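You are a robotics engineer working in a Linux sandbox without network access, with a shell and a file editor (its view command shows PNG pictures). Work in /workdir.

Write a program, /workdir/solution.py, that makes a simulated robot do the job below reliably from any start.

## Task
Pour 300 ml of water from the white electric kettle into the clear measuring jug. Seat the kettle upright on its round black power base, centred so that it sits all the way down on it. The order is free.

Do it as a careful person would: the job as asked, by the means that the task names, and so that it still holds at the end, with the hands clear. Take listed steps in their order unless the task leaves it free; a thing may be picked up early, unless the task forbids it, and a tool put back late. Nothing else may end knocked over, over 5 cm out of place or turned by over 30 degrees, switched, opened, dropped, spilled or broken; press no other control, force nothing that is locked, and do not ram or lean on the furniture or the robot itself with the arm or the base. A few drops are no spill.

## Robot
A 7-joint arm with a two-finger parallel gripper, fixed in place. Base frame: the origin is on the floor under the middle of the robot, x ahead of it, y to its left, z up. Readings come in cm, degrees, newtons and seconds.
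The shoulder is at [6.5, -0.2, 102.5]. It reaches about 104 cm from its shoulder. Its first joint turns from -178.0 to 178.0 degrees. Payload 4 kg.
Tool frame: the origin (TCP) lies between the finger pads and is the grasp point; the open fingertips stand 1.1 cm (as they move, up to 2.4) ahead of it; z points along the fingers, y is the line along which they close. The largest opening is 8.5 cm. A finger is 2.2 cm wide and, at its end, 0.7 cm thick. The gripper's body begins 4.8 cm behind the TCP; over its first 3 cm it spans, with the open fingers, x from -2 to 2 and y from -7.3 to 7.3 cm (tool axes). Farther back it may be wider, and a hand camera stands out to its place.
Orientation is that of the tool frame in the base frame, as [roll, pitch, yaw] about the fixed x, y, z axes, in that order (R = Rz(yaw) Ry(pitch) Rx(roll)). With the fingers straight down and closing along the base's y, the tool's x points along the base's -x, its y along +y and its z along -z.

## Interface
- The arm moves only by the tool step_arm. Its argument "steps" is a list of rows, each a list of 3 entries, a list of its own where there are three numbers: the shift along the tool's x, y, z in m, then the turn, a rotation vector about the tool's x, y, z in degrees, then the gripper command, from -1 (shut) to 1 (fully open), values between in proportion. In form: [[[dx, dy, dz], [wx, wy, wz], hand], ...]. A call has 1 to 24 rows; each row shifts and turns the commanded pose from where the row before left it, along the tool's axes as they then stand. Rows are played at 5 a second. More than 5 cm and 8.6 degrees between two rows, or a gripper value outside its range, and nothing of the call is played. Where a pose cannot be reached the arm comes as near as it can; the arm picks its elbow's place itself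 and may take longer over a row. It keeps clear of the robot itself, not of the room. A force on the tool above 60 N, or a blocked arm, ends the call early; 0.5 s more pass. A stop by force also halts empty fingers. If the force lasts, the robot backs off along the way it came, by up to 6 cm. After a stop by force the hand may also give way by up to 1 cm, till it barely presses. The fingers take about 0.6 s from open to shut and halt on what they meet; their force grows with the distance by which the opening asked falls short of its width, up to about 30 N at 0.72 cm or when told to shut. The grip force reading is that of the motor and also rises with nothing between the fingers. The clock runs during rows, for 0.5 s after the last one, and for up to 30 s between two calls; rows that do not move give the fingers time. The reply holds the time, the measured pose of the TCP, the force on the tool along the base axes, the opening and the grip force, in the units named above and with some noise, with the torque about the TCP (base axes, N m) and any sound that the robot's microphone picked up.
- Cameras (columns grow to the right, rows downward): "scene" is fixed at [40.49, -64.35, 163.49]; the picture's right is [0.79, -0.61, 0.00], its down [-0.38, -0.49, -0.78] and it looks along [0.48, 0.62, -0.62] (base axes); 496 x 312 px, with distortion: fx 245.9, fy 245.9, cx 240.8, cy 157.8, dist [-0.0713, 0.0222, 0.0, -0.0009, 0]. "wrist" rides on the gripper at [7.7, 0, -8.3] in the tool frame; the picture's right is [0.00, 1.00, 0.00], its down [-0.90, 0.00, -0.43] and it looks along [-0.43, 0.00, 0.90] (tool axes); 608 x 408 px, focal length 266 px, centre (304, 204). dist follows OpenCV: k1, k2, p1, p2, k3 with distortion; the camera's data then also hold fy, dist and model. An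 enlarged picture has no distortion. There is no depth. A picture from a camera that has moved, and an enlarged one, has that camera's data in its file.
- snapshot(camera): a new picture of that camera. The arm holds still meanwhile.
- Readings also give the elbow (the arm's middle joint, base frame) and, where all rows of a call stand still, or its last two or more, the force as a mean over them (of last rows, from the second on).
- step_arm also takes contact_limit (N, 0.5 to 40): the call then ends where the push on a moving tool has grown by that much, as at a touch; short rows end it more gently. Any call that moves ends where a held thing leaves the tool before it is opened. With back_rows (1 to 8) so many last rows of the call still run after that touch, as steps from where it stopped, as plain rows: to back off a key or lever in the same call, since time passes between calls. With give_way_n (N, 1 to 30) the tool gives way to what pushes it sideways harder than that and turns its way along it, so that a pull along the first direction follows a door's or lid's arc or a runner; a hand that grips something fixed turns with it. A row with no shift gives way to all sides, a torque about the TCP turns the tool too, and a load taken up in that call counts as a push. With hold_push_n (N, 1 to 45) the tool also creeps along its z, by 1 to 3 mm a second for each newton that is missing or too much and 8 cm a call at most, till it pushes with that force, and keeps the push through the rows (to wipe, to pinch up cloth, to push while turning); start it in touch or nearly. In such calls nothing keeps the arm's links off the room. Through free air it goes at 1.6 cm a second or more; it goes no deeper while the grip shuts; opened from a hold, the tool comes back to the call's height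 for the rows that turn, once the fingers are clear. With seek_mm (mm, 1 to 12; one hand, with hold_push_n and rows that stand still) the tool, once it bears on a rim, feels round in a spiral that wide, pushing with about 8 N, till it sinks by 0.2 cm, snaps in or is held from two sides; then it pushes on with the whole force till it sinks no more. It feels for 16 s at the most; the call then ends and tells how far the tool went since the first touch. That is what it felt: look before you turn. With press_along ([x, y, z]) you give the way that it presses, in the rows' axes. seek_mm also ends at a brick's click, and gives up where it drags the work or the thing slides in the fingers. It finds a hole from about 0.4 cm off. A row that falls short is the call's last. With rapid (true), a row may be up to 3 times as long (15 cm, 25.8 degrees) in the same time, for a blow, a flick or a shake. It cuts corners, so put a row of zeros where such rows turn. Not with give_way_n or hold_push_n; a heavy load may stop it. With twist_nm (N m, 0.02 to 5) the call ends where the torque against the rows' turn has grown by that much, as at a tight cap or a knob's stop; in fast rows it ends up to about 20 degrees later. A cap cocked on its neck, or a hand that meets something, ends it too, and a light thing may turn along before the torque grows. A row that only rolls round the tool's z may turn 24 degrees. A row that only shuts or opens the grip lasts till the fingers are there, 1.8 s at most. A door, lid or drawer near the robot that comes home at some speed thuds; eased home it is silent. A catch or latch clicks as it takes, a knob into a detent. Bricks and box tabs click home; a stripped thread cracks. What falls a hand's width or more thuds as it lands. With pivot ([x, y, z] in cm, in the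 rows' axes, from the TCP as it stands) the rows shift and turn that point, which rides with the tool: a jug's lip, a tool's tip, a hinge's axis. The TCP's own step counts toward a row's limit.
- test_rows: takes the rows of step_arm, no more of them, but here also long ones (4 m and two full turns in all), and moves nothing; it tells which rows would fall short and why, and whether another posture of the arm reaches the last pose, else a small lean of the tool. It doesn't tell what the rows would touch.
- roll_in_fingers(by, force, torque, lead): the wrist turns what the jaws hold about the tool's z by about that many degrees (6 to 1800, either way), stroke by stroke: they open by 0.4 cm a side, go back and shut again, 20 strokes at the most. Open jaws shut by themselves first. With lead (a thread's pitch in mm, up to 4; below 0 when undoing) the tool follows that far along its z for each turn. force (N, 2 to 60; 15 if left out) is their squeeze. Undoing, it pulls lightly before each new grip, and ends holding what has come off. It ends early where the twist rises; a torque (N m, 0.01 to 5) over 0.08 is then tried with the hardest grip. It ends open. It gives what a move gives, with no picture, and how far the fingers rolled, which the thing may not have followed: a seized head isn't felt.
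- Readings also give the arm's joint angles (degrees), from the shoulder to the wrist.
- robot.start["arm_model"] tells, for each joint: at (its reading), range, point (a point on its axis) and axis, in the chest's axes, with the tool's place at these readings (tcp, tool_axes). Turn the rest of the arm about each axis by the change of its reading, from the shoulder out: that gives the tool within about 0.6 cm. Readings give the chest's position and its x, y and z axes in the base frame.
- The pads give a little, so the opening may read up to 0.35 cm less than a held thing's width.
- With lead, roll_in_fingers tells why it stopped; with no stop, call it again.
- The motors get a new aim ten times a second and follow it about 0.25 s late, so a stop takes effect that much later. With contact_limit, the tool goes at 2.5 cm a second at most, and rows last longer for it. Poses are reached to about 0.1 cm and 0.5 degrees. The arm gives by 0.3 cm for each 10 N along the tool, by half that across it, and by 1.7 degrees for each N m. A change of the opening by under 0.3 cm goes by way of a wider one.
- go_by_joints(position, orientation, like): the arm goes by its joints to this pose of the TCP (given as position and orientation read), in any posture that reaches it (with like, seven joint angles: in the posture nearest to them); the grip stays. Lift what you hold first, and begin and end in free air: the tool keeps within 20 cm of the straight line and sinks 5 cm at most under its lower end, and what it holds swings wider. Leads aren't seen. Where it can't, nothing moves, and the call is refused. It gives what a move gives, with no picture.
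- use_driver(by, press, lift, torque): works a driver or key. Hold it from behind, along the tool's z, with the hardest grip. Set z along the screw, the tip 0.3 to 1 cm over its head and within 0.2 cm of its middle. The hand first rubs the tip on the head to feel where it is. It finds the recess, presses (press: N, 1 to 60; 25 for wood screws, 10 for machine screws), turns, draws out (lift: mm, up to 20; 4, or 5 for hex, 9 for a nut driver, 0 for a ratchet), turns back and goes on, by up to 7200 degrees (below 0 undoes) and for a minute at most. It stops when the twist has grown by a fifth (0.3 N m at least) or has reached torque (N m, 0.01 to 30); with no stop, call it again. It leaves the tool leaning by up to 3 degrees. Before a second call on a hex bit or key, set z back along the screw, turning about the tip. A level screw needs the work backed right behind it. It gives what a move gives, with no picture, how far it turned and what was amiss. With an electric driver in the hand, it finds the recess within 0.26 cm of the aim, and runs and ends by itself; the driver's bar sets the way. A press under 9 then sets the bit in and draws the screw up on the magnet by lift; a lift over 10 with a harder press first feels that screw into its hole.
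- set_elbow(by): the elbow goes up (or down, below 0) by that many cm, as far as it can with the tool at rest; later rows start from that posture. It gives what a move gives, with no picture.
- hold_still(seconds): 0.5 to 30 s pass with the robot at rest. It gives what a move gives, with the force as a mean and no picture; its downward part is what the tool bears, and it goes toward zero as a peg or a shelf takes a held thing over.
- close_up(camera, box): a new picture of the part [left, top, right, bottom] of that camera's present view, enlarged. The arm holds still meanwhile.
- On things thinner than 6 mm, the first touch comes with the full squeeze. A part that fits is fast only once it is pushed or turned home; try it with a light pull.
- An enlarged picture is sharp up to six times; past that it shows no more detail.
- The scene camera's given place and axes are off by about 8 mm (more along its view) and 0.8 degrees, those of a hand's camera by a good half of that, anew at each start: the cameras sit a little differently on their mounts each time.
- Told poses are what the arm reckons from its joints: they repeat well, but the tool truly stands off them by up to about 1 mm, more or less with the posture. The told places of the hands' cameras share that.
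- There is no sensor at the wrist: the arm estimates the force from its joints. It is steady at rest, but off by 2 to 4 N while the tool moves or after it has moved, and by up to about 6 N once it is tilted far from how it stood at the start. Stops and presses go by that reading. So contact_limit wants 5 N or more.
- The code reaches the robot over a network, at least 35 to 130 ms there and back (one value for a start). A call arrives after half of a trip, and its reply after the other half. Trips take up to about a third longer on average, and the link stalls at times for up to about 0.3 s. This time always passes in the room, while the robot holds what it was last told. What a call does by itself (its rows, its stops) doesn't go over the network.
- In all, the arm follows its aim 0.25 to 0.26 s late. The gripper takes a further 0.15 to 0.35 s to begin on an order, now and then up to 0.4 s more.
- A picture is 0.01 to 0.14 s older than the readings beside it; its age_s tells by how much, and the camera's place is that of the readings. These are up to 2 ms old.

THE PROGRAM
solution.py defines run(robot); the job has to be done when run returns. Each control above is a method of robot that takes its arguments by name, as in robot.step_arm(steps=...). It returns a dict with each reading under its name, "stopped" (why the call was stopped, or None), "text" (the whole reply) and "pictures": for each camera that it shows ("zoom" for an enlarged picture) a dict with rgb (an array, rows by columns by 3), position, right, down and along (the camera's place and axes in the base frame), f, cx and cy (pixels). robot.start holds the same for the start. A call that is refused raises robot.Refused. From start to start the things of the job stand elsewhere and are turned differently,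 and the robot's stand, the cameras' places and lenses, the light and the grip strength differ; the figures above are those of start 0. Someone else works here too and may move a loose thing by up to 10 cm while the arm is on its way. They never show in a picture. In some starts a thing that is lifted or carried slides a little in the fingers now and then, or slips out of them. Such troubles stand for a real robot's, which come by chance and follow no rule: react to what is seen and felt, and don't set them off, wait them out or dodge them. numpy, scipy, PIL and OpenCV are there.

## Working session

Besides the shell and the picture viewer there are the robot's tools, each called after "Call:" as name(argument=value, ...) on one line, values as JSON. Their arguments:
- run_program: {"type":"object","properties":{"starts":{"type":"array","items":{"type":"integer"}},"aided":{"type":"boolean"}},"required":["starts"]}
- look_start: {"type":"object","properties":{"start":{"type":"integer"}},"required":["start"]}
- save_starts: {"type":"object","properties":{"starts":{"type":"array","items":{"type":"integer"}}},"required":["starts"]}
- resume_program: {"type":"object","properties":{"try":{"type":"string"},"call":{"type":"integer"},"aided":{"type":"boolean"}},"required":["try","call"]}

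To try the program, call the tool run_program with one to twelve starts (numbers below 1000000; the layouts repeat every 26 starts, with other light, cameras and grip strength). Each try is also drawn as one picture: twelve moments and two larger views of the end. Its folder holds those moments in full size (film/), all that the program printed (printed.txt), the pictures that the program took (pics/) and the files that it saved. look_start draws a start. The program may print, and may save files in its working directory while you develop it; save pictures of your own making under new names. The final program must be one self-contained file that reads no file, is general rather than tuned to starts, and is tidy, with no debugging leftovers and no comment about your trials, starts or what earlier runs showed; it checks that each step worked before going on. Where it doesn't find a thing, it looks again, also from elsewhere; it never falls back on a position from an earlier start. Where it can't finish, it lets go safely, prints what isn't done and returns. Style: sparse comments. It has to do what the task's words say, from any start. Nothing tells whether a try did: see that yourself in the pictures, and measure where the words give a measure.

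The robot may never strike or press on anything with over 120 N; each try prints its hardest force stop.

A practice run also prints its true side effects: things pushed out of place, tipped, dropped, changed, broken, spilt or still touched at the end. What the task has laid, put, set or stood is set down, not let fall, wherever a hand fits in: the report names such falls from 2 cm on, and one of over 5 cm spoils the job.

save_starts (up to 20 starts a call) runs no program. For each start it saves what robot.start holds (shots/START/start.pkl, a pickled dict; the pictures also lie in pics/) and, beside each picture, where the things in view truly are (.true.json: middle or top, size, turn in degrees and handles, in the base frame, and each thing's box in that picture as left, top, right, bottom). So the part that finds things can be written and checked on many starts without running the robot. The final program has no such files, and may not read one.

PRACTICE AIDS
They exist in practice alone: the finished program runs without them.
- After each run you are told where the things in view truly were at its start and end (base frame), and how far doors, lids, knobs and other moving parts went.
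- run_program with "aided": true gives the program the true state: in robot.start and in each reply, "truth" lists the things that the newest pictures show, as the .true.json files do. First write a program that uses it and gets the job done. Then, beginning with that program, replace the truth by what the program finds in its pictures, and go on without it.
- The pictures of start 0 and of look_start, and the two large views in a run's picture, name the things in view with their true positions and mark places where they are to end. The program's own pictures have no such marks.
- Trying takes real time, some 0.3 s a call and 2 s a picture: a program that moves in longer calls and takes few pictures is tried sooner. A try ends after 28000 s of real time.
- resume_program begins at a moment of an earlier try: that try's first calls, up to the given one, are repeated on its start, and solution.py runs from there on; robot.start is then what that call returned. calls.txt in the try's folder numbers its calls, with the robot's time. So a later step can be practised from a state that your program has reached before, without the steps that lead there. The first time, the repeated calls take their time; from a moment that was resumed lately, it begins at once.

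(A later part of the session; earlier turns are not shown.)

View /workdir/pics/m_s0.png

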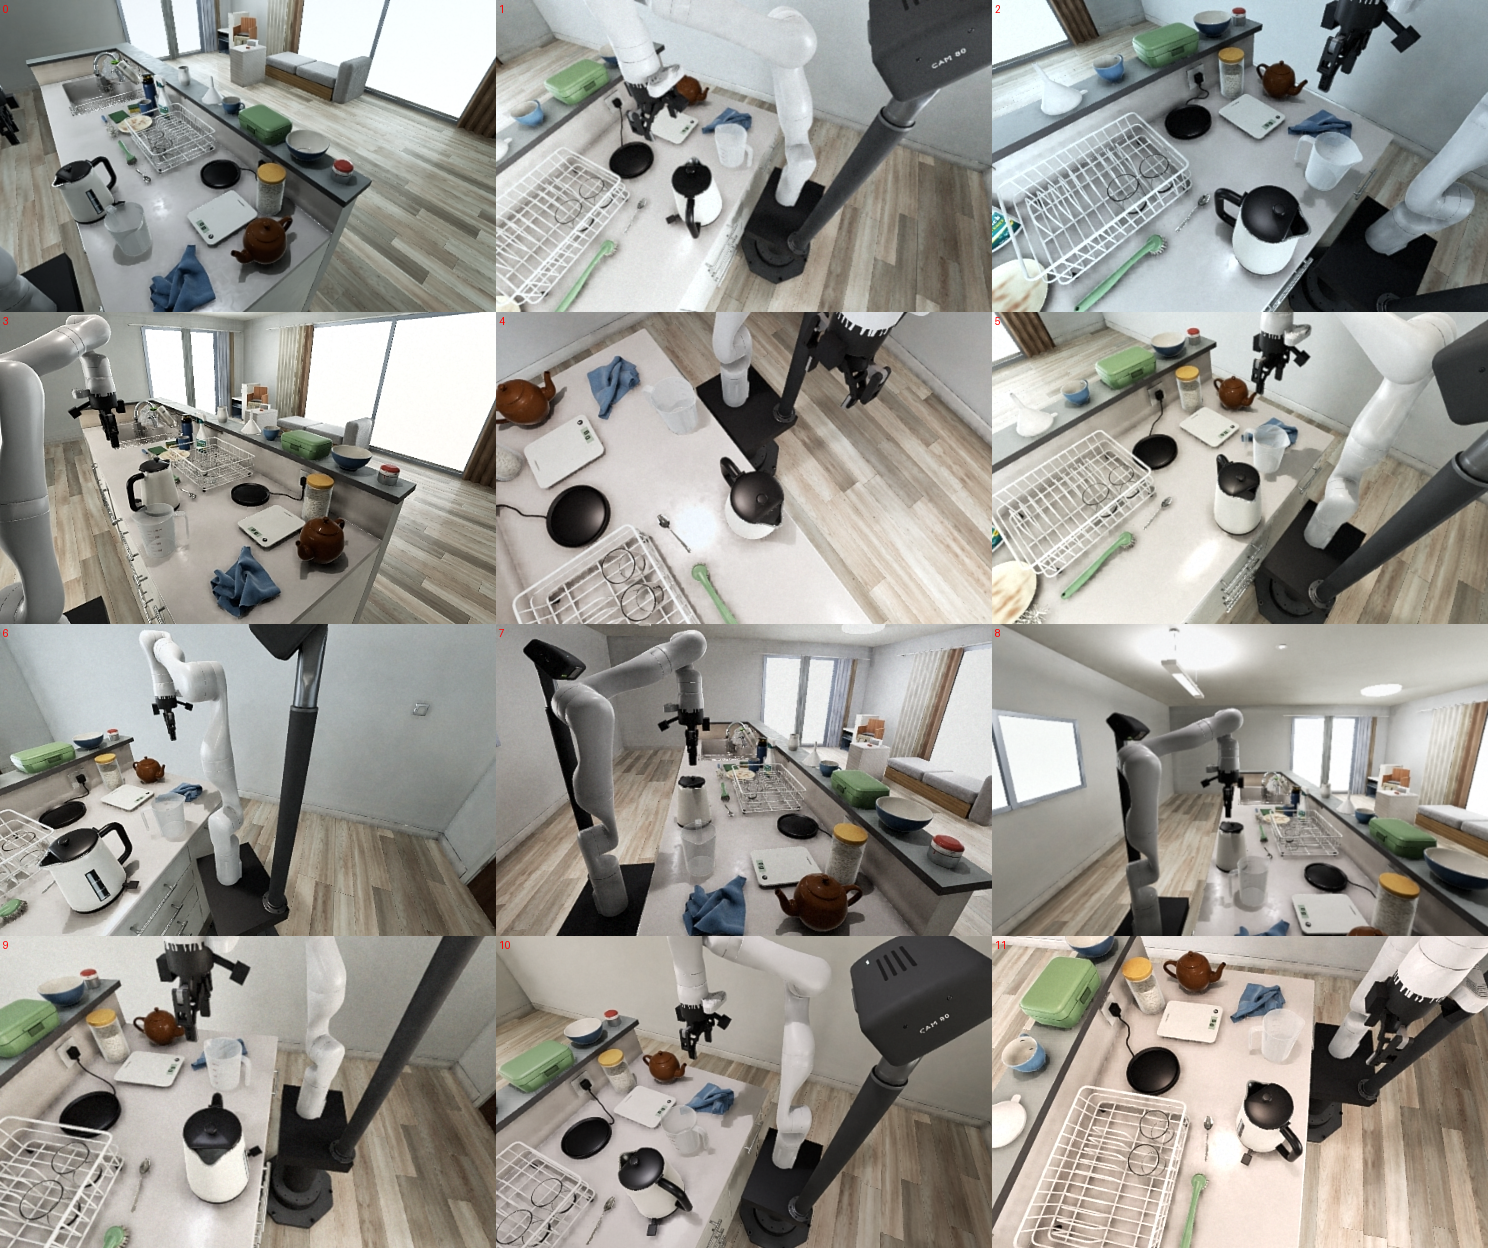

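View /workdir/pics/m_s12.png

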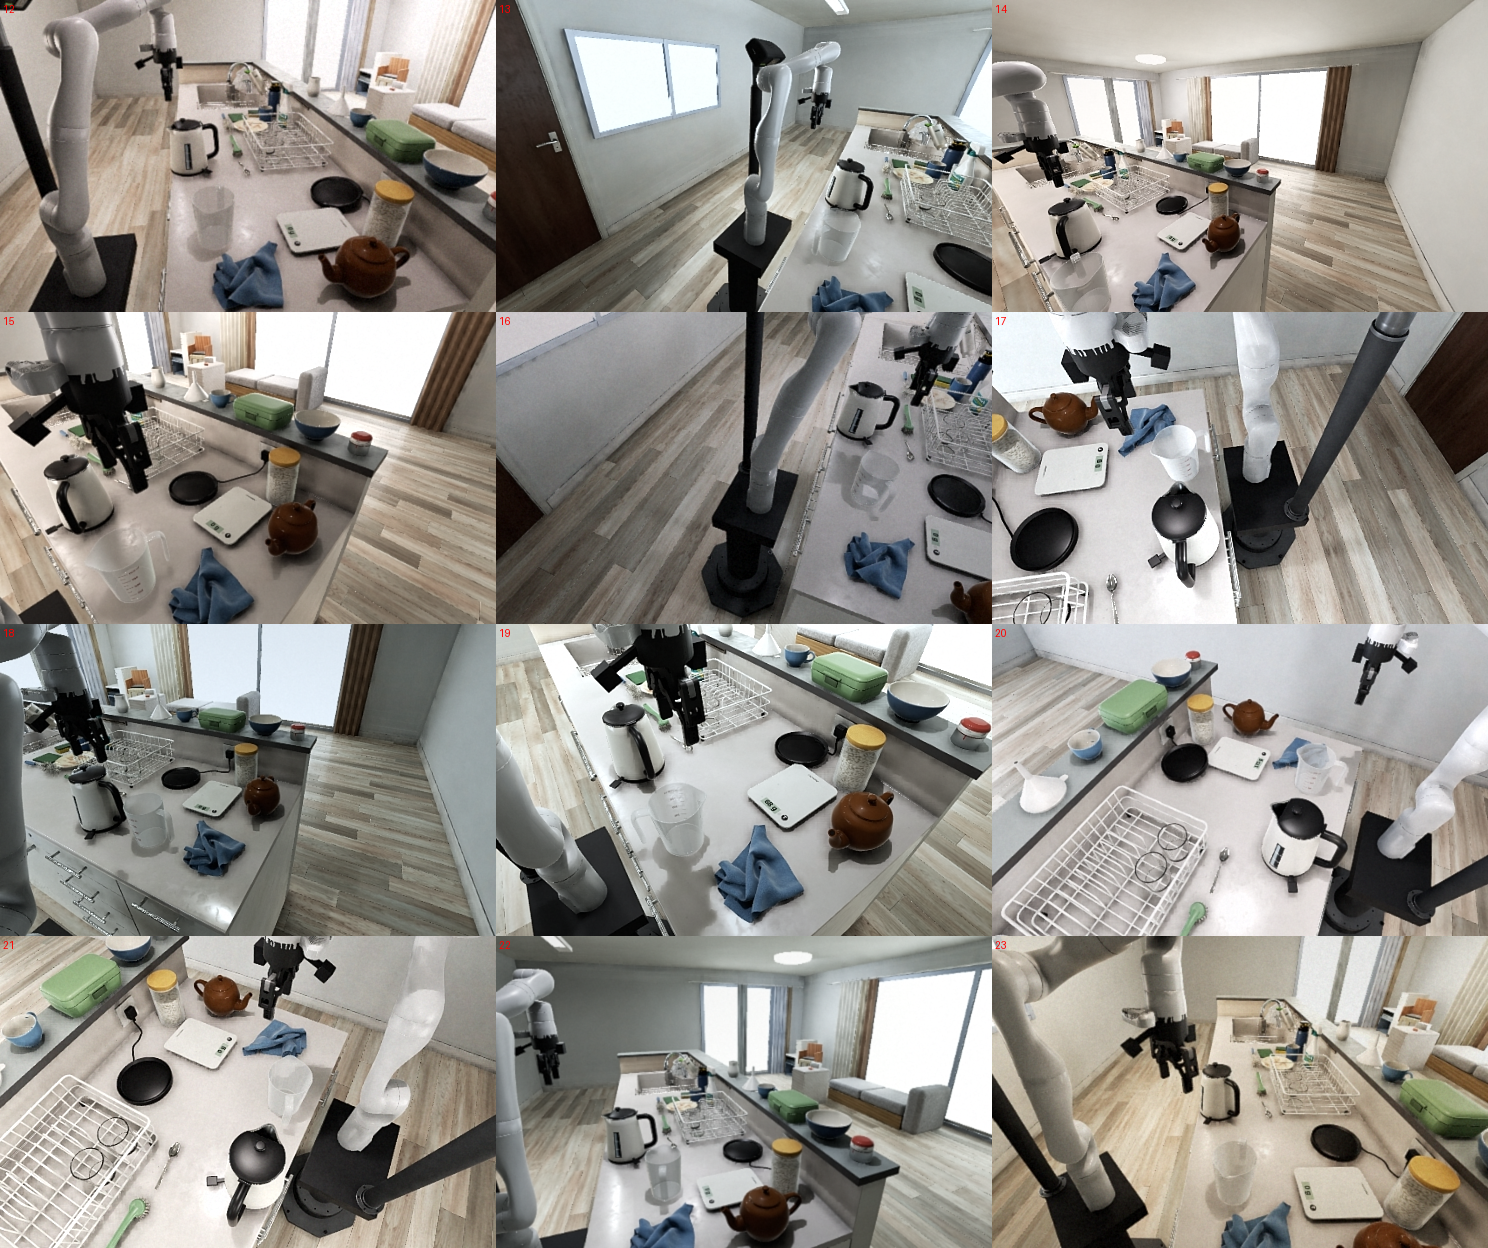

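View /workdir/pics/m_w0.png

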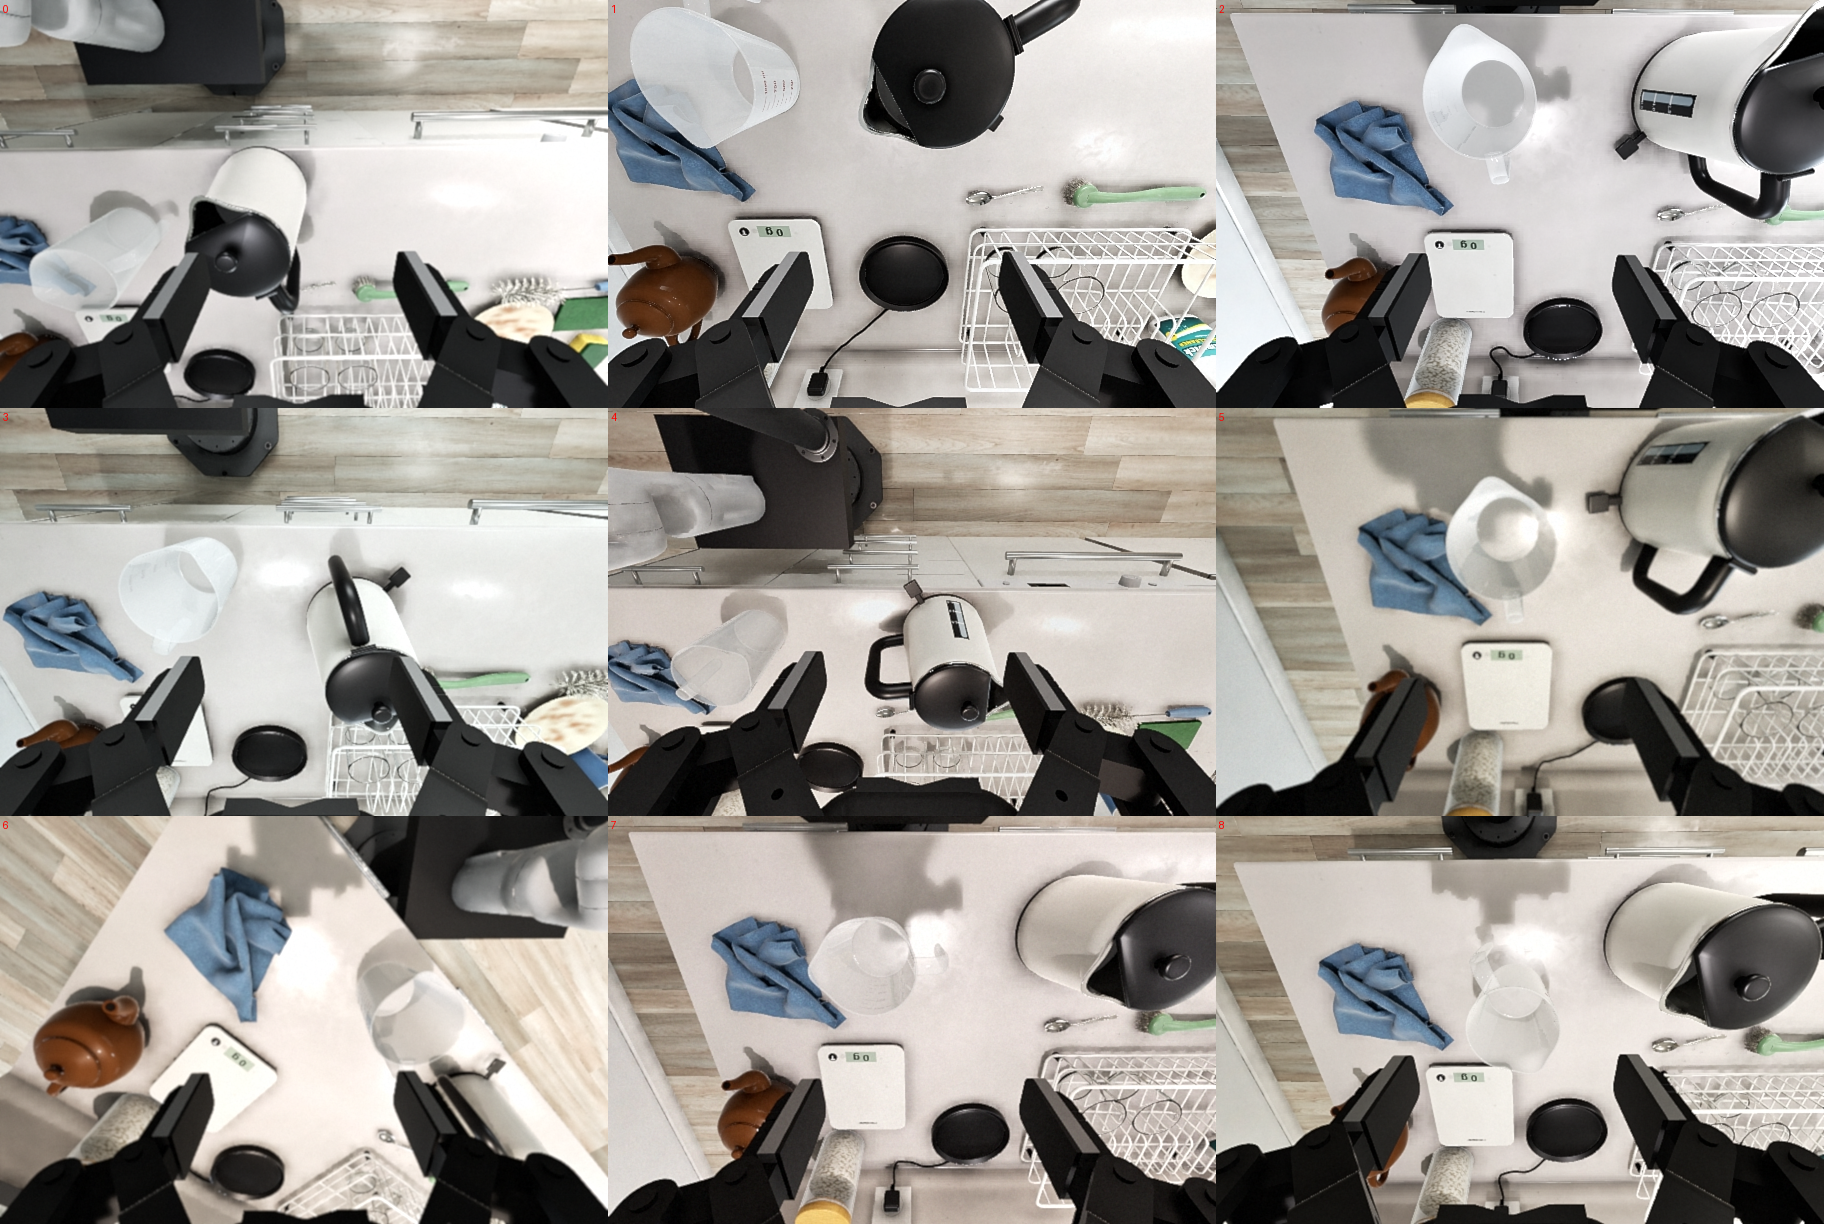

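```bash
mkdir -p /workdir/dev; cd /workdir/dev; cat > lib0.py <<'E'
import numpy as np, pickle, time
from scipy.spatial.transform import Rotation as Rot

def unit(v):
    v=np.asarray(v,float); return v/np.linalg.norm(v)
def rz(a): return Rot.from_euler('z',a,degrees=True).as_matrix()
def frame(z,x):
    z=unit(z); x=np.asarray(x,float); x=unit(x-z*(x@z)); return np.c_[x,np.cross(z,x),z]
class Arm:
    def __init__(s,robot):
        s.r=robot; s.last=robot.start; s.grip=1.0; s.sync()
    def pose(s):
        return np.array(s.last['position'],float),Rot.from_euler('xyz',s.last['orientation'],degrees=True).as_matrix()
    def sync(s): s.p,s.R=s.pose()
    def rows(s,p0,R0,p1,R1,v=3.0,w=6.0):
        rv=Rot.from_matrix(R0.T@R1).as_rotvec()
        n=int(max(1,np.ceil(np.linalg.norm(p1-p0)/v),np.ceil(np.degrees(np.linalg.norm(rv))/w)))
        out=[];R=R0
        for i in range(n):
            out.append([(R.T@(p1-p0)/n/100).tolist(),np.degrees(rv/n).tolist(),s.grip])
            R=R@Rot.from_rotvec(rv/n).as_matrix()
        return out
    def move(s,p,R=None,v=3.0,w=6.0,**k):
        p=np.asarray(p,float); R=s.R if R is None else R
        rows=s.rows(s.p,s.R,p,R,v,w)
        for i in range(0,len(rows),24):
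            s.last=s.r.step_arm(steps=rows[i:i+24],**k)
            if s.last['stopped']:
                print('STOP',s.last['stopped']); s.sync(); return False
        s.p,s.R=p,R
        return True
    def hand(s,g,n=5):
        s.grip=g; s.last=s.r.step_arm(steps=[[[0,0,0],[0,0,0],g]]*n)
    def joints(s,p,R,like=None):
        k={} if like is None else {'like':[float(a) for a in like]}
        s.last=s.r.go_by_joints(position=[float(a) for a in p],orientation=Rot.from_matrix(R).as_euler('xyz',degrees=True).tolist(),**k); s.sync()
def things(d): return {t['name']:t for t in (d['truth']['things'] if isinstance(d['truth'],dict) else d['truth'])}
E
cat > e1.py <<'E'
def run(robot):
    print(robot.start.keys()); print(robot.start['truth'])
    print([a for a in dir(robot) if not a.startswith('_')])
    A=Arm(robot)
    T=things(robot.start)
    for n in ('electric kettle','measuring jug'):
        b=T[n].get('box')
    r=robot.close_up(camera='scene',box=[40,150,170,260]); print(r['text']); print({k:{a:(b if a!='rgb' else b.shape) for a,b in v.items()} for k,v in r['pictures'].items()})
    D=frame([0,0,-1],[-1,0,0])
    A.move([30,25,135],D); print(A.last['text'],A.last.keys(),A.last['pictures'].keys())
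    r=robot.snapshot(camera='wrist'); print(r['text'])
    A.move([45,10,130],D)
    r=robot.snapshot(camera='wrist')
    A.move([70,10,115],frame([.5,0,-1],[-1,0,0]))
    r=robot.snapshot(camera='wrist')
    r=robot.close_up(camera='wrist',box=[200,100,408,300]);print(r['text']); print({k:{a:(b if a!='rgb' else b.shape) for a,b in v.items()} for k,v in r['pictures'].items()})
    print(r['truth'])
    print(robot.hold_still(seconds=1)['text'])
    print(robot.test_rows(steps=[[[0,0,0.5],[0,0,0],1]]))
E
cat lib0.py e1.py > ../solution.py
```

```text
(no output)
```

Call:
run_program(starts=[0], aided=true)

```text
start 0: the program ran to its end; ended at 9 s after 10 calls; force stops 0; side effects: none; picture: runs/003_start0/film.png
truly, at the start (base frame, cm): electric kettle middle [36.1, 23.8, 97.8], turned 27.0 degrees; measuring jug middle [41.1, -1.8, 95.2], turned 111.0 degrees; kettle base top [84.4, 7.7, 89.7], turned -79.0 degrees; kettle lid middle [33.6, 22.6, 107.9], turned to -0.0 degrees (shut 0.0, open 82.0); kettle switch middle [42.6, 16.2, 90.2], turned to -0.0 degrees (shut 0.0, open 14.0)
truly, at the end (base frame, cm): electric kettle middle [36.1, 23.8, 97.8], turned 27.0 degrees; measuring jug middle [41.1, -1.8, 95.2], turned 111.0 degrees; kettle base top [84.4, 7.7, 89.7], turned -79.0 degrees; tumbler middle [69.2, 30.5, 95.0], turned -90.0 degrees; teaspoon middle [56.0, 29.5, 88.7], turned -82.0 degrees; kettle base middle [84.4, 7.7, 89.1], turned -79.0 degrees; kettle switch middle [42.6, 16.2, 90.2], turned to -0.0 degrees (shut 0.0, open 14.0); tumbler middle [69.2, 40.0, 95.0], turned -90.0 degrees; kitchen scale middle [71.5, -12.5, 88.9], turned -90.0 degrees; kettle lid middle [33.6, 22.6, 107.9], turned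 to -0.0 degrees (shut 0.0, open 82.0); top drawer middle [48.8, 22.5, 76.6], slid to 0.0 (shut 0.0, open 47.5); dish rack middle [77.5, 44.0, 94.3], turned -90.0 degrees; teacup middle [102.4, 21.0, 111.4], turned -60.0 degrees; kettle base plug middle [96.9, -7.0, 97.5], turned -90.0 degrees; kettle base cord middle [95.7, -2.4, 89.4]; lunch box middle [102.4, 0.0, 110.4], turned -93.0 degrees
truly, parts that move: kettle lid turns from 0 (shut) to 82 (open) degrees: -0 at the start, -0 to -0 on the way, -0 at the end; kettle switch turns from 0 (shut) to 14 (open) degrees: -0 at the start, -0 to -0 on the way, -0 at the end; kitchen scale tare button slides from 0 (shut) to 2 (open) mm: -0 at the start, -0 to -0 on the way, -0 at the end; top drawer slides from 0 (shut) to 475 (open) mm: 0 at the start, 0 to 0 on the way, 0 at the end
'every row is in reach': '', 'truth': [{'name': 'electric kettle', 'centre': [36.1, 23.8, 97.8], 'size': [21.9, 15.6, 19.6], 'yaw': 27.0, 'tilt': 0, 'foot_top_z': [88.0, 107.6], 'handles': [[44.5, 28.0, 99.3]]}, {'name': 'measuring jug', 'centre': [41.1, -1.8, 95.2], 'size': [17.3, 12.0, 14.5], 'yaw': 111.0, 'tilt': 0, 'foot_top_z': [88.0, 102.5], 'handles': [[38.2, 5.7, 96.0]]}, {'name': 'kettle base', 'top': [84.4, 7.7, 89.7], 'size': [2.0, 2.0], 'yaw': -79.0}, {'name': 'tumbler', 'centre': [69.2, 30.5, 95.0], 'size': [8.0, 7.8, 9.2], 'yaw': -90.0, 'tilt': 0, 'foot_top_z': [90.4, 99.6]}, {'name': 'teaspoon', 'centre': [56.0, 29.5, 88.7], 'size': [14.0, 2.9, 1.4], 'yaw': -82.0, 'tilt': 0, 'foot_top_z': [88.0, 89.4], 'handles': [[55.7, 31.4, 88.7]]}, {'name': 'kettle base', 'centre': [84.4, 7.7, 89.1], 'size': [17.9, 17.9, 2.3], 'yaw': -79.0, 'tilt': 0, 'foot_top_z': [88.0, 90.3]}, {'name': 'kettle switch', 'centre': [42.6, 16.2, 90.2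], 'handles': [[43.0, 16.0, 90.6]], 'moves': 'turns', 'axis': [0.55, 0.83, 0.0], 'pivot': [39.3, 18.4, 90.2], 'now': -0.0, 'shut_open': [0.0, 14.0]}, {'name': 'tumbler', 'centre': [69.2, 40.0, 95.0], 'size': [8.0, 7.8, 9.2], 'yaw': -90.0, 'tilt': 0, 'foot_top_z': [90.4, 99.6]}, {'name': 'kitchen scale', 'centre': [71.5, -12.5, 88.9], 'size': [17.0, 22.0, 1.8], 'yaw': -90.0, 'tilt': 0, 'foot_top_z': [88.0, 89.8]}, {'name': 'kettle lid', 'centre': [33.6, 22.6, 107.9], 'handles': [[32.1, 21.8, 110.2]], 'moves': 'turns', 'axis': [-0.45, 0.89, 0.0], 'pivot': [38.8, 25.1, 107.9], 'now': -0.0, 'shut_open': [0.0, 82.0]}, {'name': 'top drawer', 'centre': [48.8, 22.5, 76.6], 'handles': [[24.2, 22.5, 78.2]], 'moves': 'slides', 'axis': [-1.0, 0.0, 0.0], 'now': 0.0, 'shut_open': [0.0, 47.5]}, {'name': 'dish rack', 'centre': [77.5, 44.0, 94.3], 'size': [42.0, 32.0, 12.5], 'yaw': -90.0, 'tilt': 0, 'foot_top_z': [88.0, 100.5]}, {'name': 'teacup', 'centre': [102.4, 21.0, 111.4], 'size': [11.2, 8.6, 6.2], 'yaw': -60.0, 'tilt': 0, 'foot_top_z': [108.3, 114.5], 'handles': [[105.0, 16.5, 112.3]]}, {'name': 'kettle base plug', 'centre': [96.9, -7.0, 97.5], 'size': [3.6, 4.0, 4.3], 'yaw': -90.0, 'tilt': 90, 'foot_top_z': [95.5, 99.5]}, {'name': 'kettle base cord', 'centre': [95.7, -2.4, 89.4], 'corners': [[95.4, -7.9, 90.5], [93.6, 6.4, 88.8], [93.6, 6.4, 88.8], [95.0, -8.1, 89.2]], 'top_z': 94.5}, {'name': 'lunch box', 'centre': [102.4, 0.0, 110.4], 'size': [21.0, 13.8, 4.3], 'yaw': -93.0, 'tilt': 0, 'foot_top_z': [108.3, 112.6]}], 'pictures': {}}
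```

```bash
cd /workdir/runs/003_start0; ls . pics film; cut -c1-700 printed.txt | head -90; cat calls.txt
```

```text
.:
calls.txt
film
film.png
pics
printed.txt
solution.py

film:
00_0s.png
01_0s.png
02_0s.png
03_7s.png
04_7s.png
05_7s.png
06_7s.png
07_7s.png
08_7s.png
09_9s.png
10_9s.png
11_9s.png

pics:
000_scene.json
000_scene.png
000_wrist.json
000_wrist.png
001_zoom.json
001_zoom.png
003_wrist.json
003_wrist.png
005_wrist.json
005_wrist.png
008_wrist.json
008_wrist.png
009_zoom.json
009_zoom.png
dict_keys(['stopped', 'text', 't', 'position', 'orientation', 'force', 'torque', 'width', 'grasp_force', 'joint angles', 'elbow', 'chest position', 'chest axes', 'truth', 'pictures', 'arm_model'])
[{'name': 'electric kettle', 'centre': [36.1, 23.8, 97.8], 'size': [21.9, 15.6, 19.6], 'yaw': 27.0, 'tilt': 0, 'foot_top_z': [88.0, 107.6], 'handles': [[44.5, 28.0, 99.3]]}, {'name': 'measuring jug', 'centre': [41.1, -1.8, 95.2], 'size': [17.3, 12.0, 14.5], 'yaw': 111.0, 'tilt': 0, 'foot_top_z': [88.0, 102.5], 'handles': [[38.2, 5.7, 96.0]]}, {'name': 'kettle base', 'top': [84.4, 7.7, 89.7], 'size': [2.0, 2.0], 'yaw': -79.0}, {'name': 'kettle lid', 'centre': [33.6, 22.6, 107.9], 'handles': [[32.1, 21.8, 110.2]], 'moves': 'turns', 'axis': [-0.45, 0.89, 0.0], 'pivot': [38.8, 25.1, 107.9], 'now': -0.0, 'shut_open': [0.0, 82.0]}, {'name': 'kettle switch', 'centre': [42.6, 16.2, 90.2], 'handles':
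['Refused', 'start']
2.71 times; it has an f, cx and cy of its own
{'zoom': {'position': array([ 40.49, -64.35, 163.49]), 'right': array([ 0.7932, -0.6089,  0.    ]), 'down': array([-0.3786, -0.4931, -0.7833]), 'along': array([ 0.4769,  0.6213, -0.6217]), 'f': 665.5, 'cx': 628.5, 'cy': 21.8, 'age_s': 0.074, 'rgb': (312, 496, 3)}}
t: 1.4
position: [25.69, 27.91, 127.74]
orientation: [179.9, 0.0, -180.0]
force: [-0.5, -0.5, 1.3]
torque: [0.26, -0.03, -0.21]
width: 8.53
grasp_force: 0.0
joint angles: [53.8, 8.6, -1.0, 53.8, 0.1, 117.6, 125.3]
elbow: [10.11, 4.69, 144.1]
out of reach, approached as far as the arm can: row 2 (row 2: joint 6 at its end (1 is at the shoulder); short by 0.5 cm and 0.0 degrees)
joints allow a turn about the tool's z of: [300.0, -50.0]
chest position: [-0.0, -0.01, 102.47]
chest axes: [[1.0, 0.0, 0.0], [0.0, 1.0, 0.0], [0.0, 0.0, 1.0]] dict_keys(['stopped', 'text', 't', 'position', 'orientation', 'force', 'torque', 'width', 'grasp_force', 'joint angles', 'elbow', 'out of reach, approached as far as the arm can', "joints allow a turn about the tool's z of", 'chest position', 'chest axes', 'truth', 'pictures']) dict_keys([])
taken
2.04 times; it has an f, cx and cy of its own
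{'zoom': {'position': array([ 55.1 ,  12.97, 111.78]), 'right': array([-2.8e-03,  1.0e+00, -9.0e-04]), 'down': array([0.6136, 0.0024, 0.7896]), 'along': array([ 0.7896,  0.0017, -0.6136]), 'f': 543.5, 'cx': 304.0, 'cy': 212.2, 'age_s': 0.046, 'rgb': (408, 608, 3)}}
[{'name': 'electric kettle', 'centre': [36.1, 23.8, 97.8], 'size': [21.9, 15.6, 19.6], 'yaw': 27.0, 'tilt': 0, 'foot_top_z': [88.0, 107.6], 'handles': [[44.5, 28.0, 99.3]]}, {'name': 'measuring jug', 'centre': [41.1, -1.8, 95.2], 'size': [17.3, 12.0, 14.5], 'yaw': 111.0, 'tilt': 0, 'foot_top_z': [88.0, 102.5], 'handles': [[38.2, 5.7, 96.0]]}, {'name': 'kettle base', 'top': [84.4, 7.7, 89.7], 'size': [2.0, 2.0], 'yaw': -79.0}, {'name': 'tumbler', 'centre': [69.2, 30.5, 95.0], 'size': [8.0, 7.8, 9.2], 'yaw': -90.0, 'tilt': 0, 'foot_top_z': [90.4, 99.6]}, {'name': 'teaspoon', 'centre': [56.0, 29.5, 88.7], 'size': [14.0, 2.9, 1.4], 'yaw': -82.0, 'tilt': 0, 'foot_top_z': [88.0, 89.4], 'handles': 
t: 8.7
position: [65.77, 12.98, 107.84]
orientation: [180.0, 26.7, -179.8]
force: [1.5, 0.5, 2.4]
mean force: [1.31, 0.56, 2.52]
torque: [0.13, 0.21, -0.12]
width: 8.53
grasp_force: 0.1
joint angles: [23.9, 23.4, 12.9, 77.2, 0.9, 53.8, 166.6]
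elbow: [21.59, 6.3, 140.99]
chest position: [-0.0, -0.01, 102.47]
chest axes: [[1.0, 0.0, 0.0], [0.0, 1.0, 0.0], [0.0, 0.0, 1.0]]
{'stopped': None, 'text': 'every row is in reach', 'every row is in reach': '', 'truth': [{'name': 'electric kettle', 'centre': [36.1, 23.8, 97.8], 'size': [21.9, 15.6, 19.6], 'yaw': 27.0, 'tilt': 0, 'foot_top_z': [88.0, 107.6], 'handles': [[44.5, 28.0, 99.3]]}, {'name': 'measuring jug', 'centre': [41.1, -1.8, 95.2], 'size': [17.3, 12.0, 14.5], 'yaw': 111.0, 'tilt': 0, 'foot_top_z': [88.0, 102.5], 'handles': [[38.2, 5.7, 96.0]]}, {'name': 'kettle base', 'top': [84.4, 7.7, 89.7], 'size': [2.0, 2.0], 'yaw': -79.0}, {'name': 'tumbler', 'centre': [69.2, 30.5, 95.0], 'size': [8.0, 7.8, 9.2], 'yaw': -90.0, 'tilt': 0, 'foot_top_z': [90.4, 99.6]}, {'name': 'teaspoon', 'centre': [56.0, 29.5, 88.7], '
1 0.1 s close_up
2 1.4 s step_arm
3 1.5 s snapshot
4 4.0 s step_arm
5 4.1 s snapshot
6 6.8 s step_arm
7 6.9 s snapshot
8 7.1 s close_up
9 8.7 s hold_still
10 8.9 s test_rows
```

View /workdir/runs/003_start0/film.png

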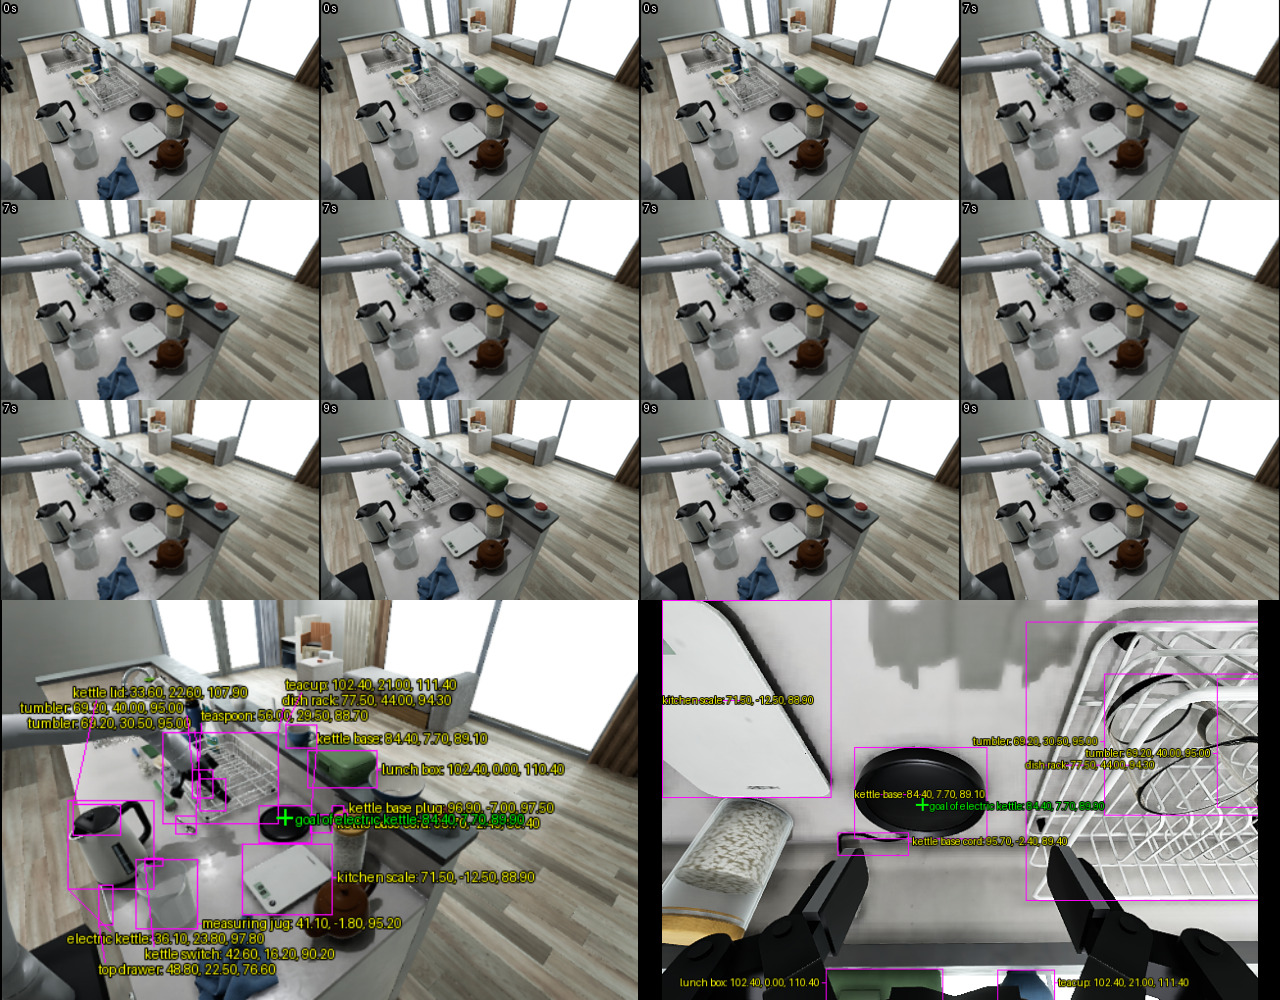

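```bash
cd /workdir; cat > dev/mont.py <<'E'
import sys
from PIL import Image,ImageDraw
def mont(files,out,cols=3,scale=1.0):
    ims=[Image.open(f).convert('RGB') for f in files]
    w=max(i.width for i in ims);h=max(i.height for i in ims)
    w=int(w*scale);h=int(h*scale)
    M=Image.new('RGB',(w*cols,h*((len(ims)+cols-1)//cols)))
    for i,(im,f) in enumerate(zip(ims,files)):
        k=min(w/im.width,h/im.height)
        im=im.resize((int(im.width*k),int(im.height*k)),Image.LANCZOS)
        ImageDraw.Draw(im).text((3,3),'/'.join(f.replace('/pics','').split('/')[-2:]),fill=(255,0,0))
        M.paste(im,((i%cols)*w,(i//cols)*h))
    M.save(out)
if __name__=='__main__':
    mont(sys.argv[3:],'/workdir/pics/m.png',int(sys.argv[1]),float(sys.argv[2]))
E
cd runs/003_start0/pics; python3 /workdir/dev/mont.py 2 1.3 001_zoom.png 003_wrist.png 005_wrist.png 009_zoom.png
```

```text
(no output)
```

View /workdir/pics/m.png

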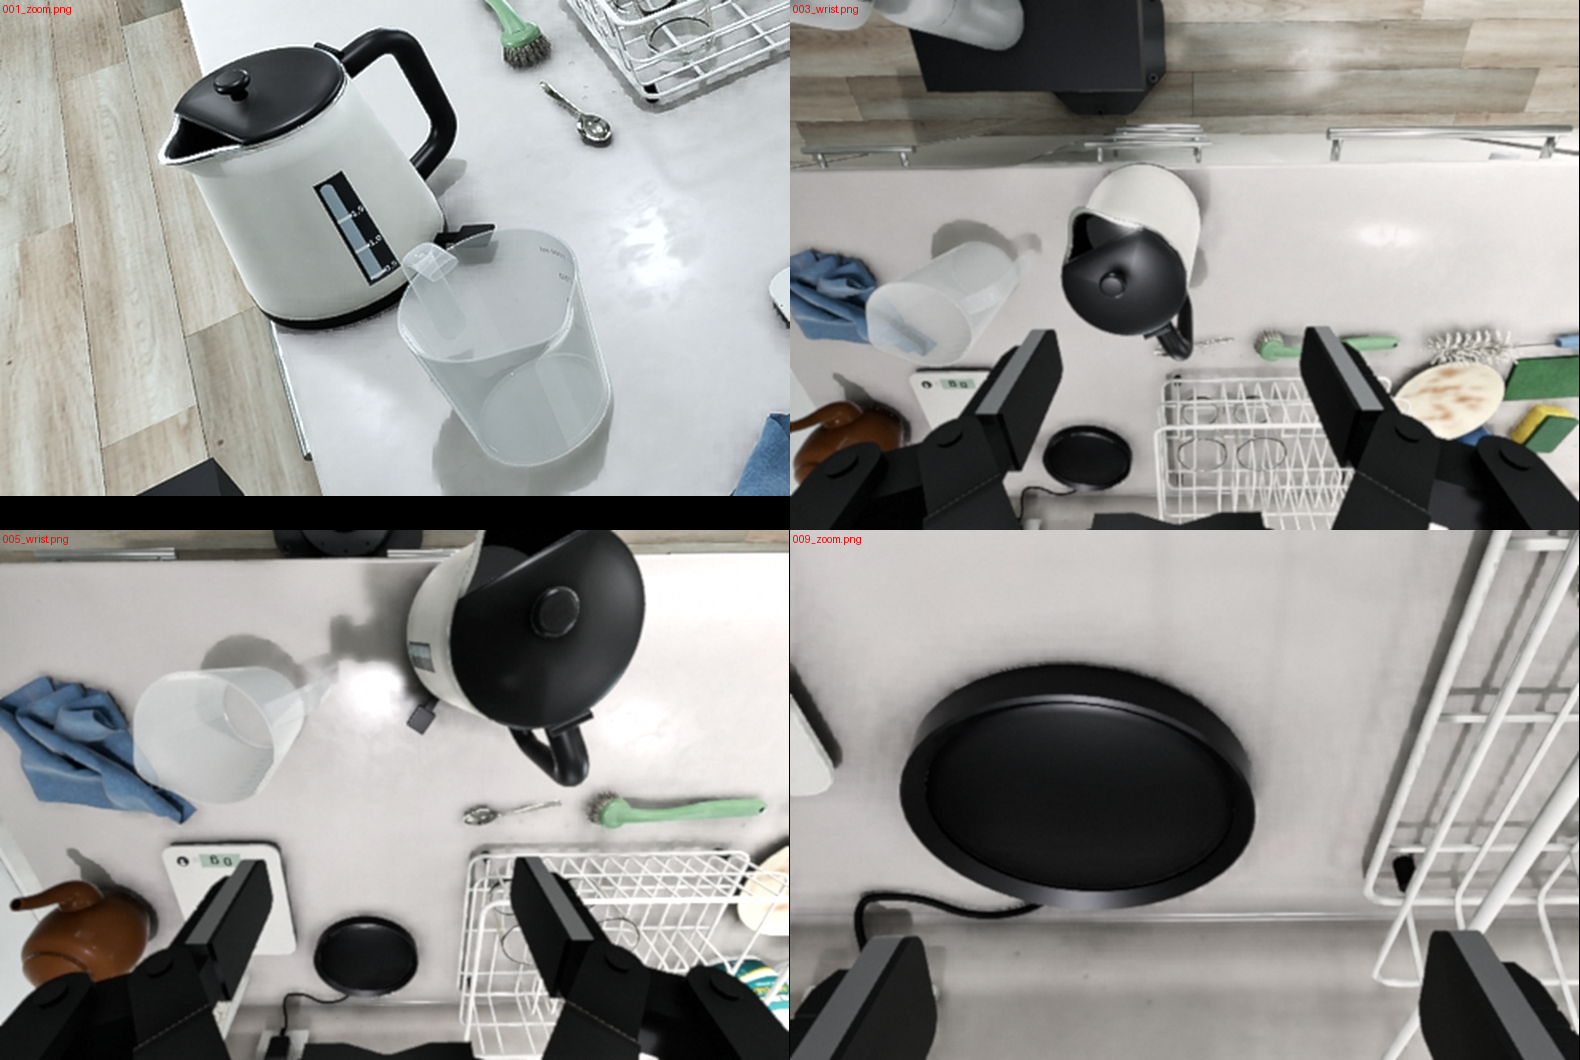

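```bash
cd /workdir/dev; cat >> lib0.py <<'E'

class Kin:
    def __init__(s,start):
        m=start['arm_model']
        C=np.array(start['chest axes'],float).T; o=np.array(start['chest position'],float)
        s.at=np.radians(m['at']); s.lo,s.hi=np.radians(np.array(m['range'],float)).T
        s.pt=np.array(m['point'])@C.T+o; s.ax=np.array([unit(a) for a in m['axis']])@C.T
        s.tcp=C@np.array(m['tcp'])+o; s.R0=C@Rot.from_matrix(np.array(m['tool_axes']).T).as_matrix()
        s.K=[np.array([[0,-a[2],a[1]],[a[2],0,-a[0]],[-a[1],a[0],0]]) for a in s.ax]
        s.K2=[k@k for k in s.K]
    def fk(s,q):
        R=np.eye(3);t=np.zeros(3);P=np.empty((7,3));A=np.empty((7,3))
        d=q-s.at
        for i in range(7):
            P[i]=R@s.pt[i]+t;A[i]=R@s.ax[i]
            R=R@(np.eye(3)+np.sin(d[i])*s.K[i]+(1-np.cos(d[i]))*s.K2[i])
            t=P[i]-R@s.pt[i]
        return R@s.tcp+t,R@s.R0,P,A
    def ik(s,p,R,q,it=60,margin=0.05):
        q=np.array(q,float)
        for _ in range(it):
            pp,RR,P,A=s.fk(q)
            e=np.r_[(p-pp)/30,Rot.from_matrix(R@RR.T).as_rotvec()]
            if np.linalg.norm(e)<1e-3: return q
            J=np.r_[np.cross(A,pp-P).T/30,A.T]
            e*=min(1,0.5/np.linalg.norm(e))
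            free=np.ones(7)
            for k in range(3):
                Jf=J*free
                dq=Jf.T@np.linalg.solve(Jf@Jf.T+2e-3*np.eye(6),e)
                bad=((q+dq<s.lo+margin)&(dq<0))|((q+dq>s.hi-margin)&(dq>0))
                if not bad.any(): break
                free[bad]=0
            q=np.clip(q+dq,s.lo+margin,s.hi-margin)
        return None
def tool_at(yaw,elev):
    # pointing toward heading yaw, elev degrees below level, camera on top
    h=np.array([np.cos(np.radians(yaw)),np.sin(np.radians(yaw)),0]);c,s=np.cos(np.radians(elev)),np.sin(np.radians(elev))
    return frame(h*c-[0,0,s],h*s+[0,0,c])
def kettle_truth(d):
    k=things(d)['electric kettle']; a=np.radians(k['yaw']); u=np.array([np.cos(a),np.sin(a),0])
    c=np.array(k['centre'])-3.15*u; c[2]=k['foot_top_z'][0]
    return c,k['yaw'],u
E
cat > e2.py <<'E'
def run(robot):
    A=Arm(robot); K=Kin(robot.start)
    c,yaw,u=kettle_truth(robot.start)
    print(c,yaw)
    def go(p,R):
        q0=np.radians(A.last['joint angles']);best=None
        rng=np.random.default_rng(0)
        for i in range(30):
            q=K.ik(p,R,q0 if i==0 else rng.uniform(K.lo,K.hi))
            if q is None: continue
            P=K.fk(q)[2]
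            cost=np.abs(q-q0).sum()-P[3,2]/10
            if best is None or cost<best[0]: best=(cost,q)
        print('go',p.round(1),None if best is None else np.degrees(best[1]).round())
        try: A.joints(p,R,np.degrees(best[1]))
        except robot.Refused as e: print('refused',e)
        print(A.last['text'])
    robot.close_up(camera='scene',box=[170,60,250,180])
    # side view from +y
    R=tool_at(-90,-10)
    go(np.array([c[0]+4,c[1]+28,125]),tool_at(-90,20))
    A.move(np.array([c[0]+4,c[1]+25,108]),tool_at(-90,0))
    print(A.last['text'])
    robot.snapshot(camera='wrist')
    robot.close_up(camera='wrist',box=[180,80,440,300])
    robot.snapshot(camera='scene')
    A.move(np.array([c[0]+4,c[1]+25,96]),tool_at(-90,0))
    print(A.last['text'])
    robot.snapshot(camera='wrist')
    robot.close_up(camera='wrist',box=[180,40,440,260])
    robot.snapshot(camera='scene')
    A.move(np.array([c[0]+4,c[1]+25,122]),tool_at(-90,30))
    A.move(np.array([c[0]+6,c[1]+3,122]),tool_at(-90,65))
    robot.snapshot(camera='wrist')
    robot.snapshot(camera='scene')
    print(A.last['text'])
E
cat lib0.py e2.py > ../solution.py
```

```text
(no output)
```

Call:
run_program(starts=[22], aided=true)

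```text
start 22: the program crashed; ended at 0 s after 1 calls; force stops 0; side effects: none; picture: runs/004_start22/film.png
truly, at the start (base frame, cm): electric kettle middle [34.4, 44.5, 97.8], turned -9.0 degrees; measuring jug middle [44.8, 13.7, 95.2], turned -98.0 degrees; kettle base top [80.2, 30.3, 89.7], turned -160.0 degrees; kettle lid middle [31.6, 45.0, 107.9], turned to -0.0 degrees (shut 0.0, open 82.0); kettle switch middle [35.3, 34.6, 90.2], turned to -0.0 degrees (shut 0.0, open 14.0)
truly, at the end (base frame, cm): electric kettle middle [34.4, 44.5, 97.8], turned -9.0 degrees; measuring jug middle [44.8, 13.7, 95.2], turned -98.0 degrees; kettle base top [80.2, 30.3, 89.7], turned -160.0 degrees; kettle lid middle [31.6, 45.0, 107.9], turned to -0.0 degrees (shut 0.0, open 82.0); kettle switch middle [35.3, 34.6, 90.2], turned to -0.0 degrees (shut 0.0, open 14.0)
truly, parts that move: kettle lid turns from 0 (shut) to 82 (open) degrees: -0 at the start, -0 to -0 on the way, -0 at the end; kettle switch turns from 0 (shut) to 14 (open) degrees: -0 at the start, -0 to -0 on the way, -0 at the end
[31.28878173 44.99276856 88.        ] -9.0
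go [ 35.3  73.  125. ] None
Traceback (most recent call last):
  File "solution.py", line 101, in run
    go(np.array([c[0]+4,c[1]+28,125]),tool_at(-90,20))
    ~~^^^^^^^^^^^^^^^^^^^^^^^^^^^^^^^^^^^^^^^^^^^^^^^^
  File "solution.py", line 95, in go
    try: A.joints(p,R,np.degrees(best[1]))
                                 ~~~~^^^
TypeError: 'NoneType' object is not subscriptable
```

```bash
cd /workdir/dev; ls; cat > e2.py <<'E'
def run(robot):
    A=Arm(robot); K=Kin(robot.start)
    c,yaw,u=kettle_truth(robot.start)
    v=np.cross([0,0,1],u)
    print(c,yaw)
    def go(p,R):
        q0=np.radians(A.last['joint angles']);best=None
        rng=np.random.default_rng(0)
        for i in range(30):
            q=K.ik(p,R,q0 if i==0 else rng.uniform(K.lo,K.hi))
            if q is None: continue
            P=K.fk(q)[2]
            cost=np.abs(q-q0).sum()-P[3,2]/10
            if best is None or cost<best[0]: best=(cost,q)
        print('go',p.round(1),None if best is None else np.degrees(best[1]).round())
        if best is None: return False
        try: A.joints(p,R,np.degrees(best[1]))
        except robot.Refused as e: print('refused',e); return False
        print(A.last['text']); return True
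    robot.close_up(camera='scene',box=[240,0,360,100])
    b=c+3*u+19*v; b[2]=0
    if not go(b+[0,0,125],tool_at(yaw-90,30)): return
    A.move(b+[0,0,106],tool_at(yaw-90,10))
    print(A.last['text'])
    robot.snapshot(camera='wrist')
    robot.snapshot(camera='scene')
    A.move(b+[0,0,96],tool_at(yaw-90,0))
    print(A.last['text'])
    robot.snapshot(camera='wrist')
    robot.snapshot(camera='scene')
    A.move(b+[0,0,122],tool_at(yaw-90,30))
    A.move(c+5*u+3*v+[0,0,34],tool_at(yaw-90,65))
    robot.snapshot(camera='wrist')
    robot.snapshot(camera='scene')
    print(A.last['text'])
E
cat lib0.py e2.py > ../solution.py
```

```text
e1.py
e2.py
lib0.py
mont.py
```

Call:
run_program(starts=[5], aided=true)

```text
start 5: the program ran to its end; ended at 0 s after 1 calls; force stops 0; side effects: none; picture: runs/005_start5/film.png
truly, at the start (base frame, cm): electric kettle middle [33.1, 16.2, 97.8], turned -22.0 degrees; measuring jug middle [37.0, -6.7, 95.2], turned 8.0 degrees; kettle base top [73.2, 17.3, 89.7], turned -87.0 degrees; kettle lid middle [30.5, 17.3, 107.9], turned to -0.0 degrees (shut 0.0, open 82.0); kettle switch middle [31.6, 6.4, 90.2], turned to -0.0 degrees (shut 0.0, open 14.0); dish cloth middle [40.9, -21.3, 89.4], its own corners [[38.8, -17.6, 88.1], [35.0, -23.3, 88.1], [48.1, -28.5, 88.1], [50.4, -9.8, 88.1]], 30% lying open; kitchen scale tare button middle [57.9, -13.0, 89.9], slid to -0.0 (shut 0.0, open 0.2)
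truly, at the end (base frame, cm): electric kettle middle [33.1, 16.2, 97.8], turned -22.0 degrees; measuring jug middle [37.0, -6.7, 95.2], turned 8.0 degrees; kettle base top [73.2, 17.3, 89.7], turned -87.0 degrees; kettle lid middle [30.5, 17.3, 107.9], turned to -0.0 degrees (shut 0.0, open 82.0); kettle switch middle [31.6, 6.4, 90.2], turned to -0.0 degrees (shut 0.0, open 14.0); dish cloth middle [40.9, -21.3, 89.4], its own corners [[38.8, -17.6, 88.1], [35.0, -23.3, 88.1], [48.1, -28.5, 88.1], [50.4, -9.8, 88.1]], 30% lying open; kitchen scale tare button middle [57.9, -13.0, 89.9], slid to -0.0 (shut 0.0, open 0.2)
truly, parts that move: kettle lid turns from 0 (shut) to 82 (open) degrees: -0 at the start, -0 to -0 on the way, -0 at the end; kettle switch turns from 0 (shut) to 14 (open) degrees: -0 at the start, -0 to -0 on the way, -0 at the end; kitchen scale tare button slides from 0 (shut) to 2 (open) mm: -0 at the start, -0 to -0 on the way, -0 at the end
[30.17937086 17.38001077 88.        ] -22.0
go [ 40.1  33.9 125. ] None
```

```bash
cd /workdir/dev; sed -i 's/b=c+3\*u+19\*v/b=c+3*u-17*v/; s/yaw-90/yaw+90/g; s/c+5\*u+3\*v+/c+5*u-3*v+/; s/box=\[240,0,360,100\]/box=[0,0,200,150]/' e2.py; cat lib0.py e2.py > ../solution.py
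```

```text
(no output)
```

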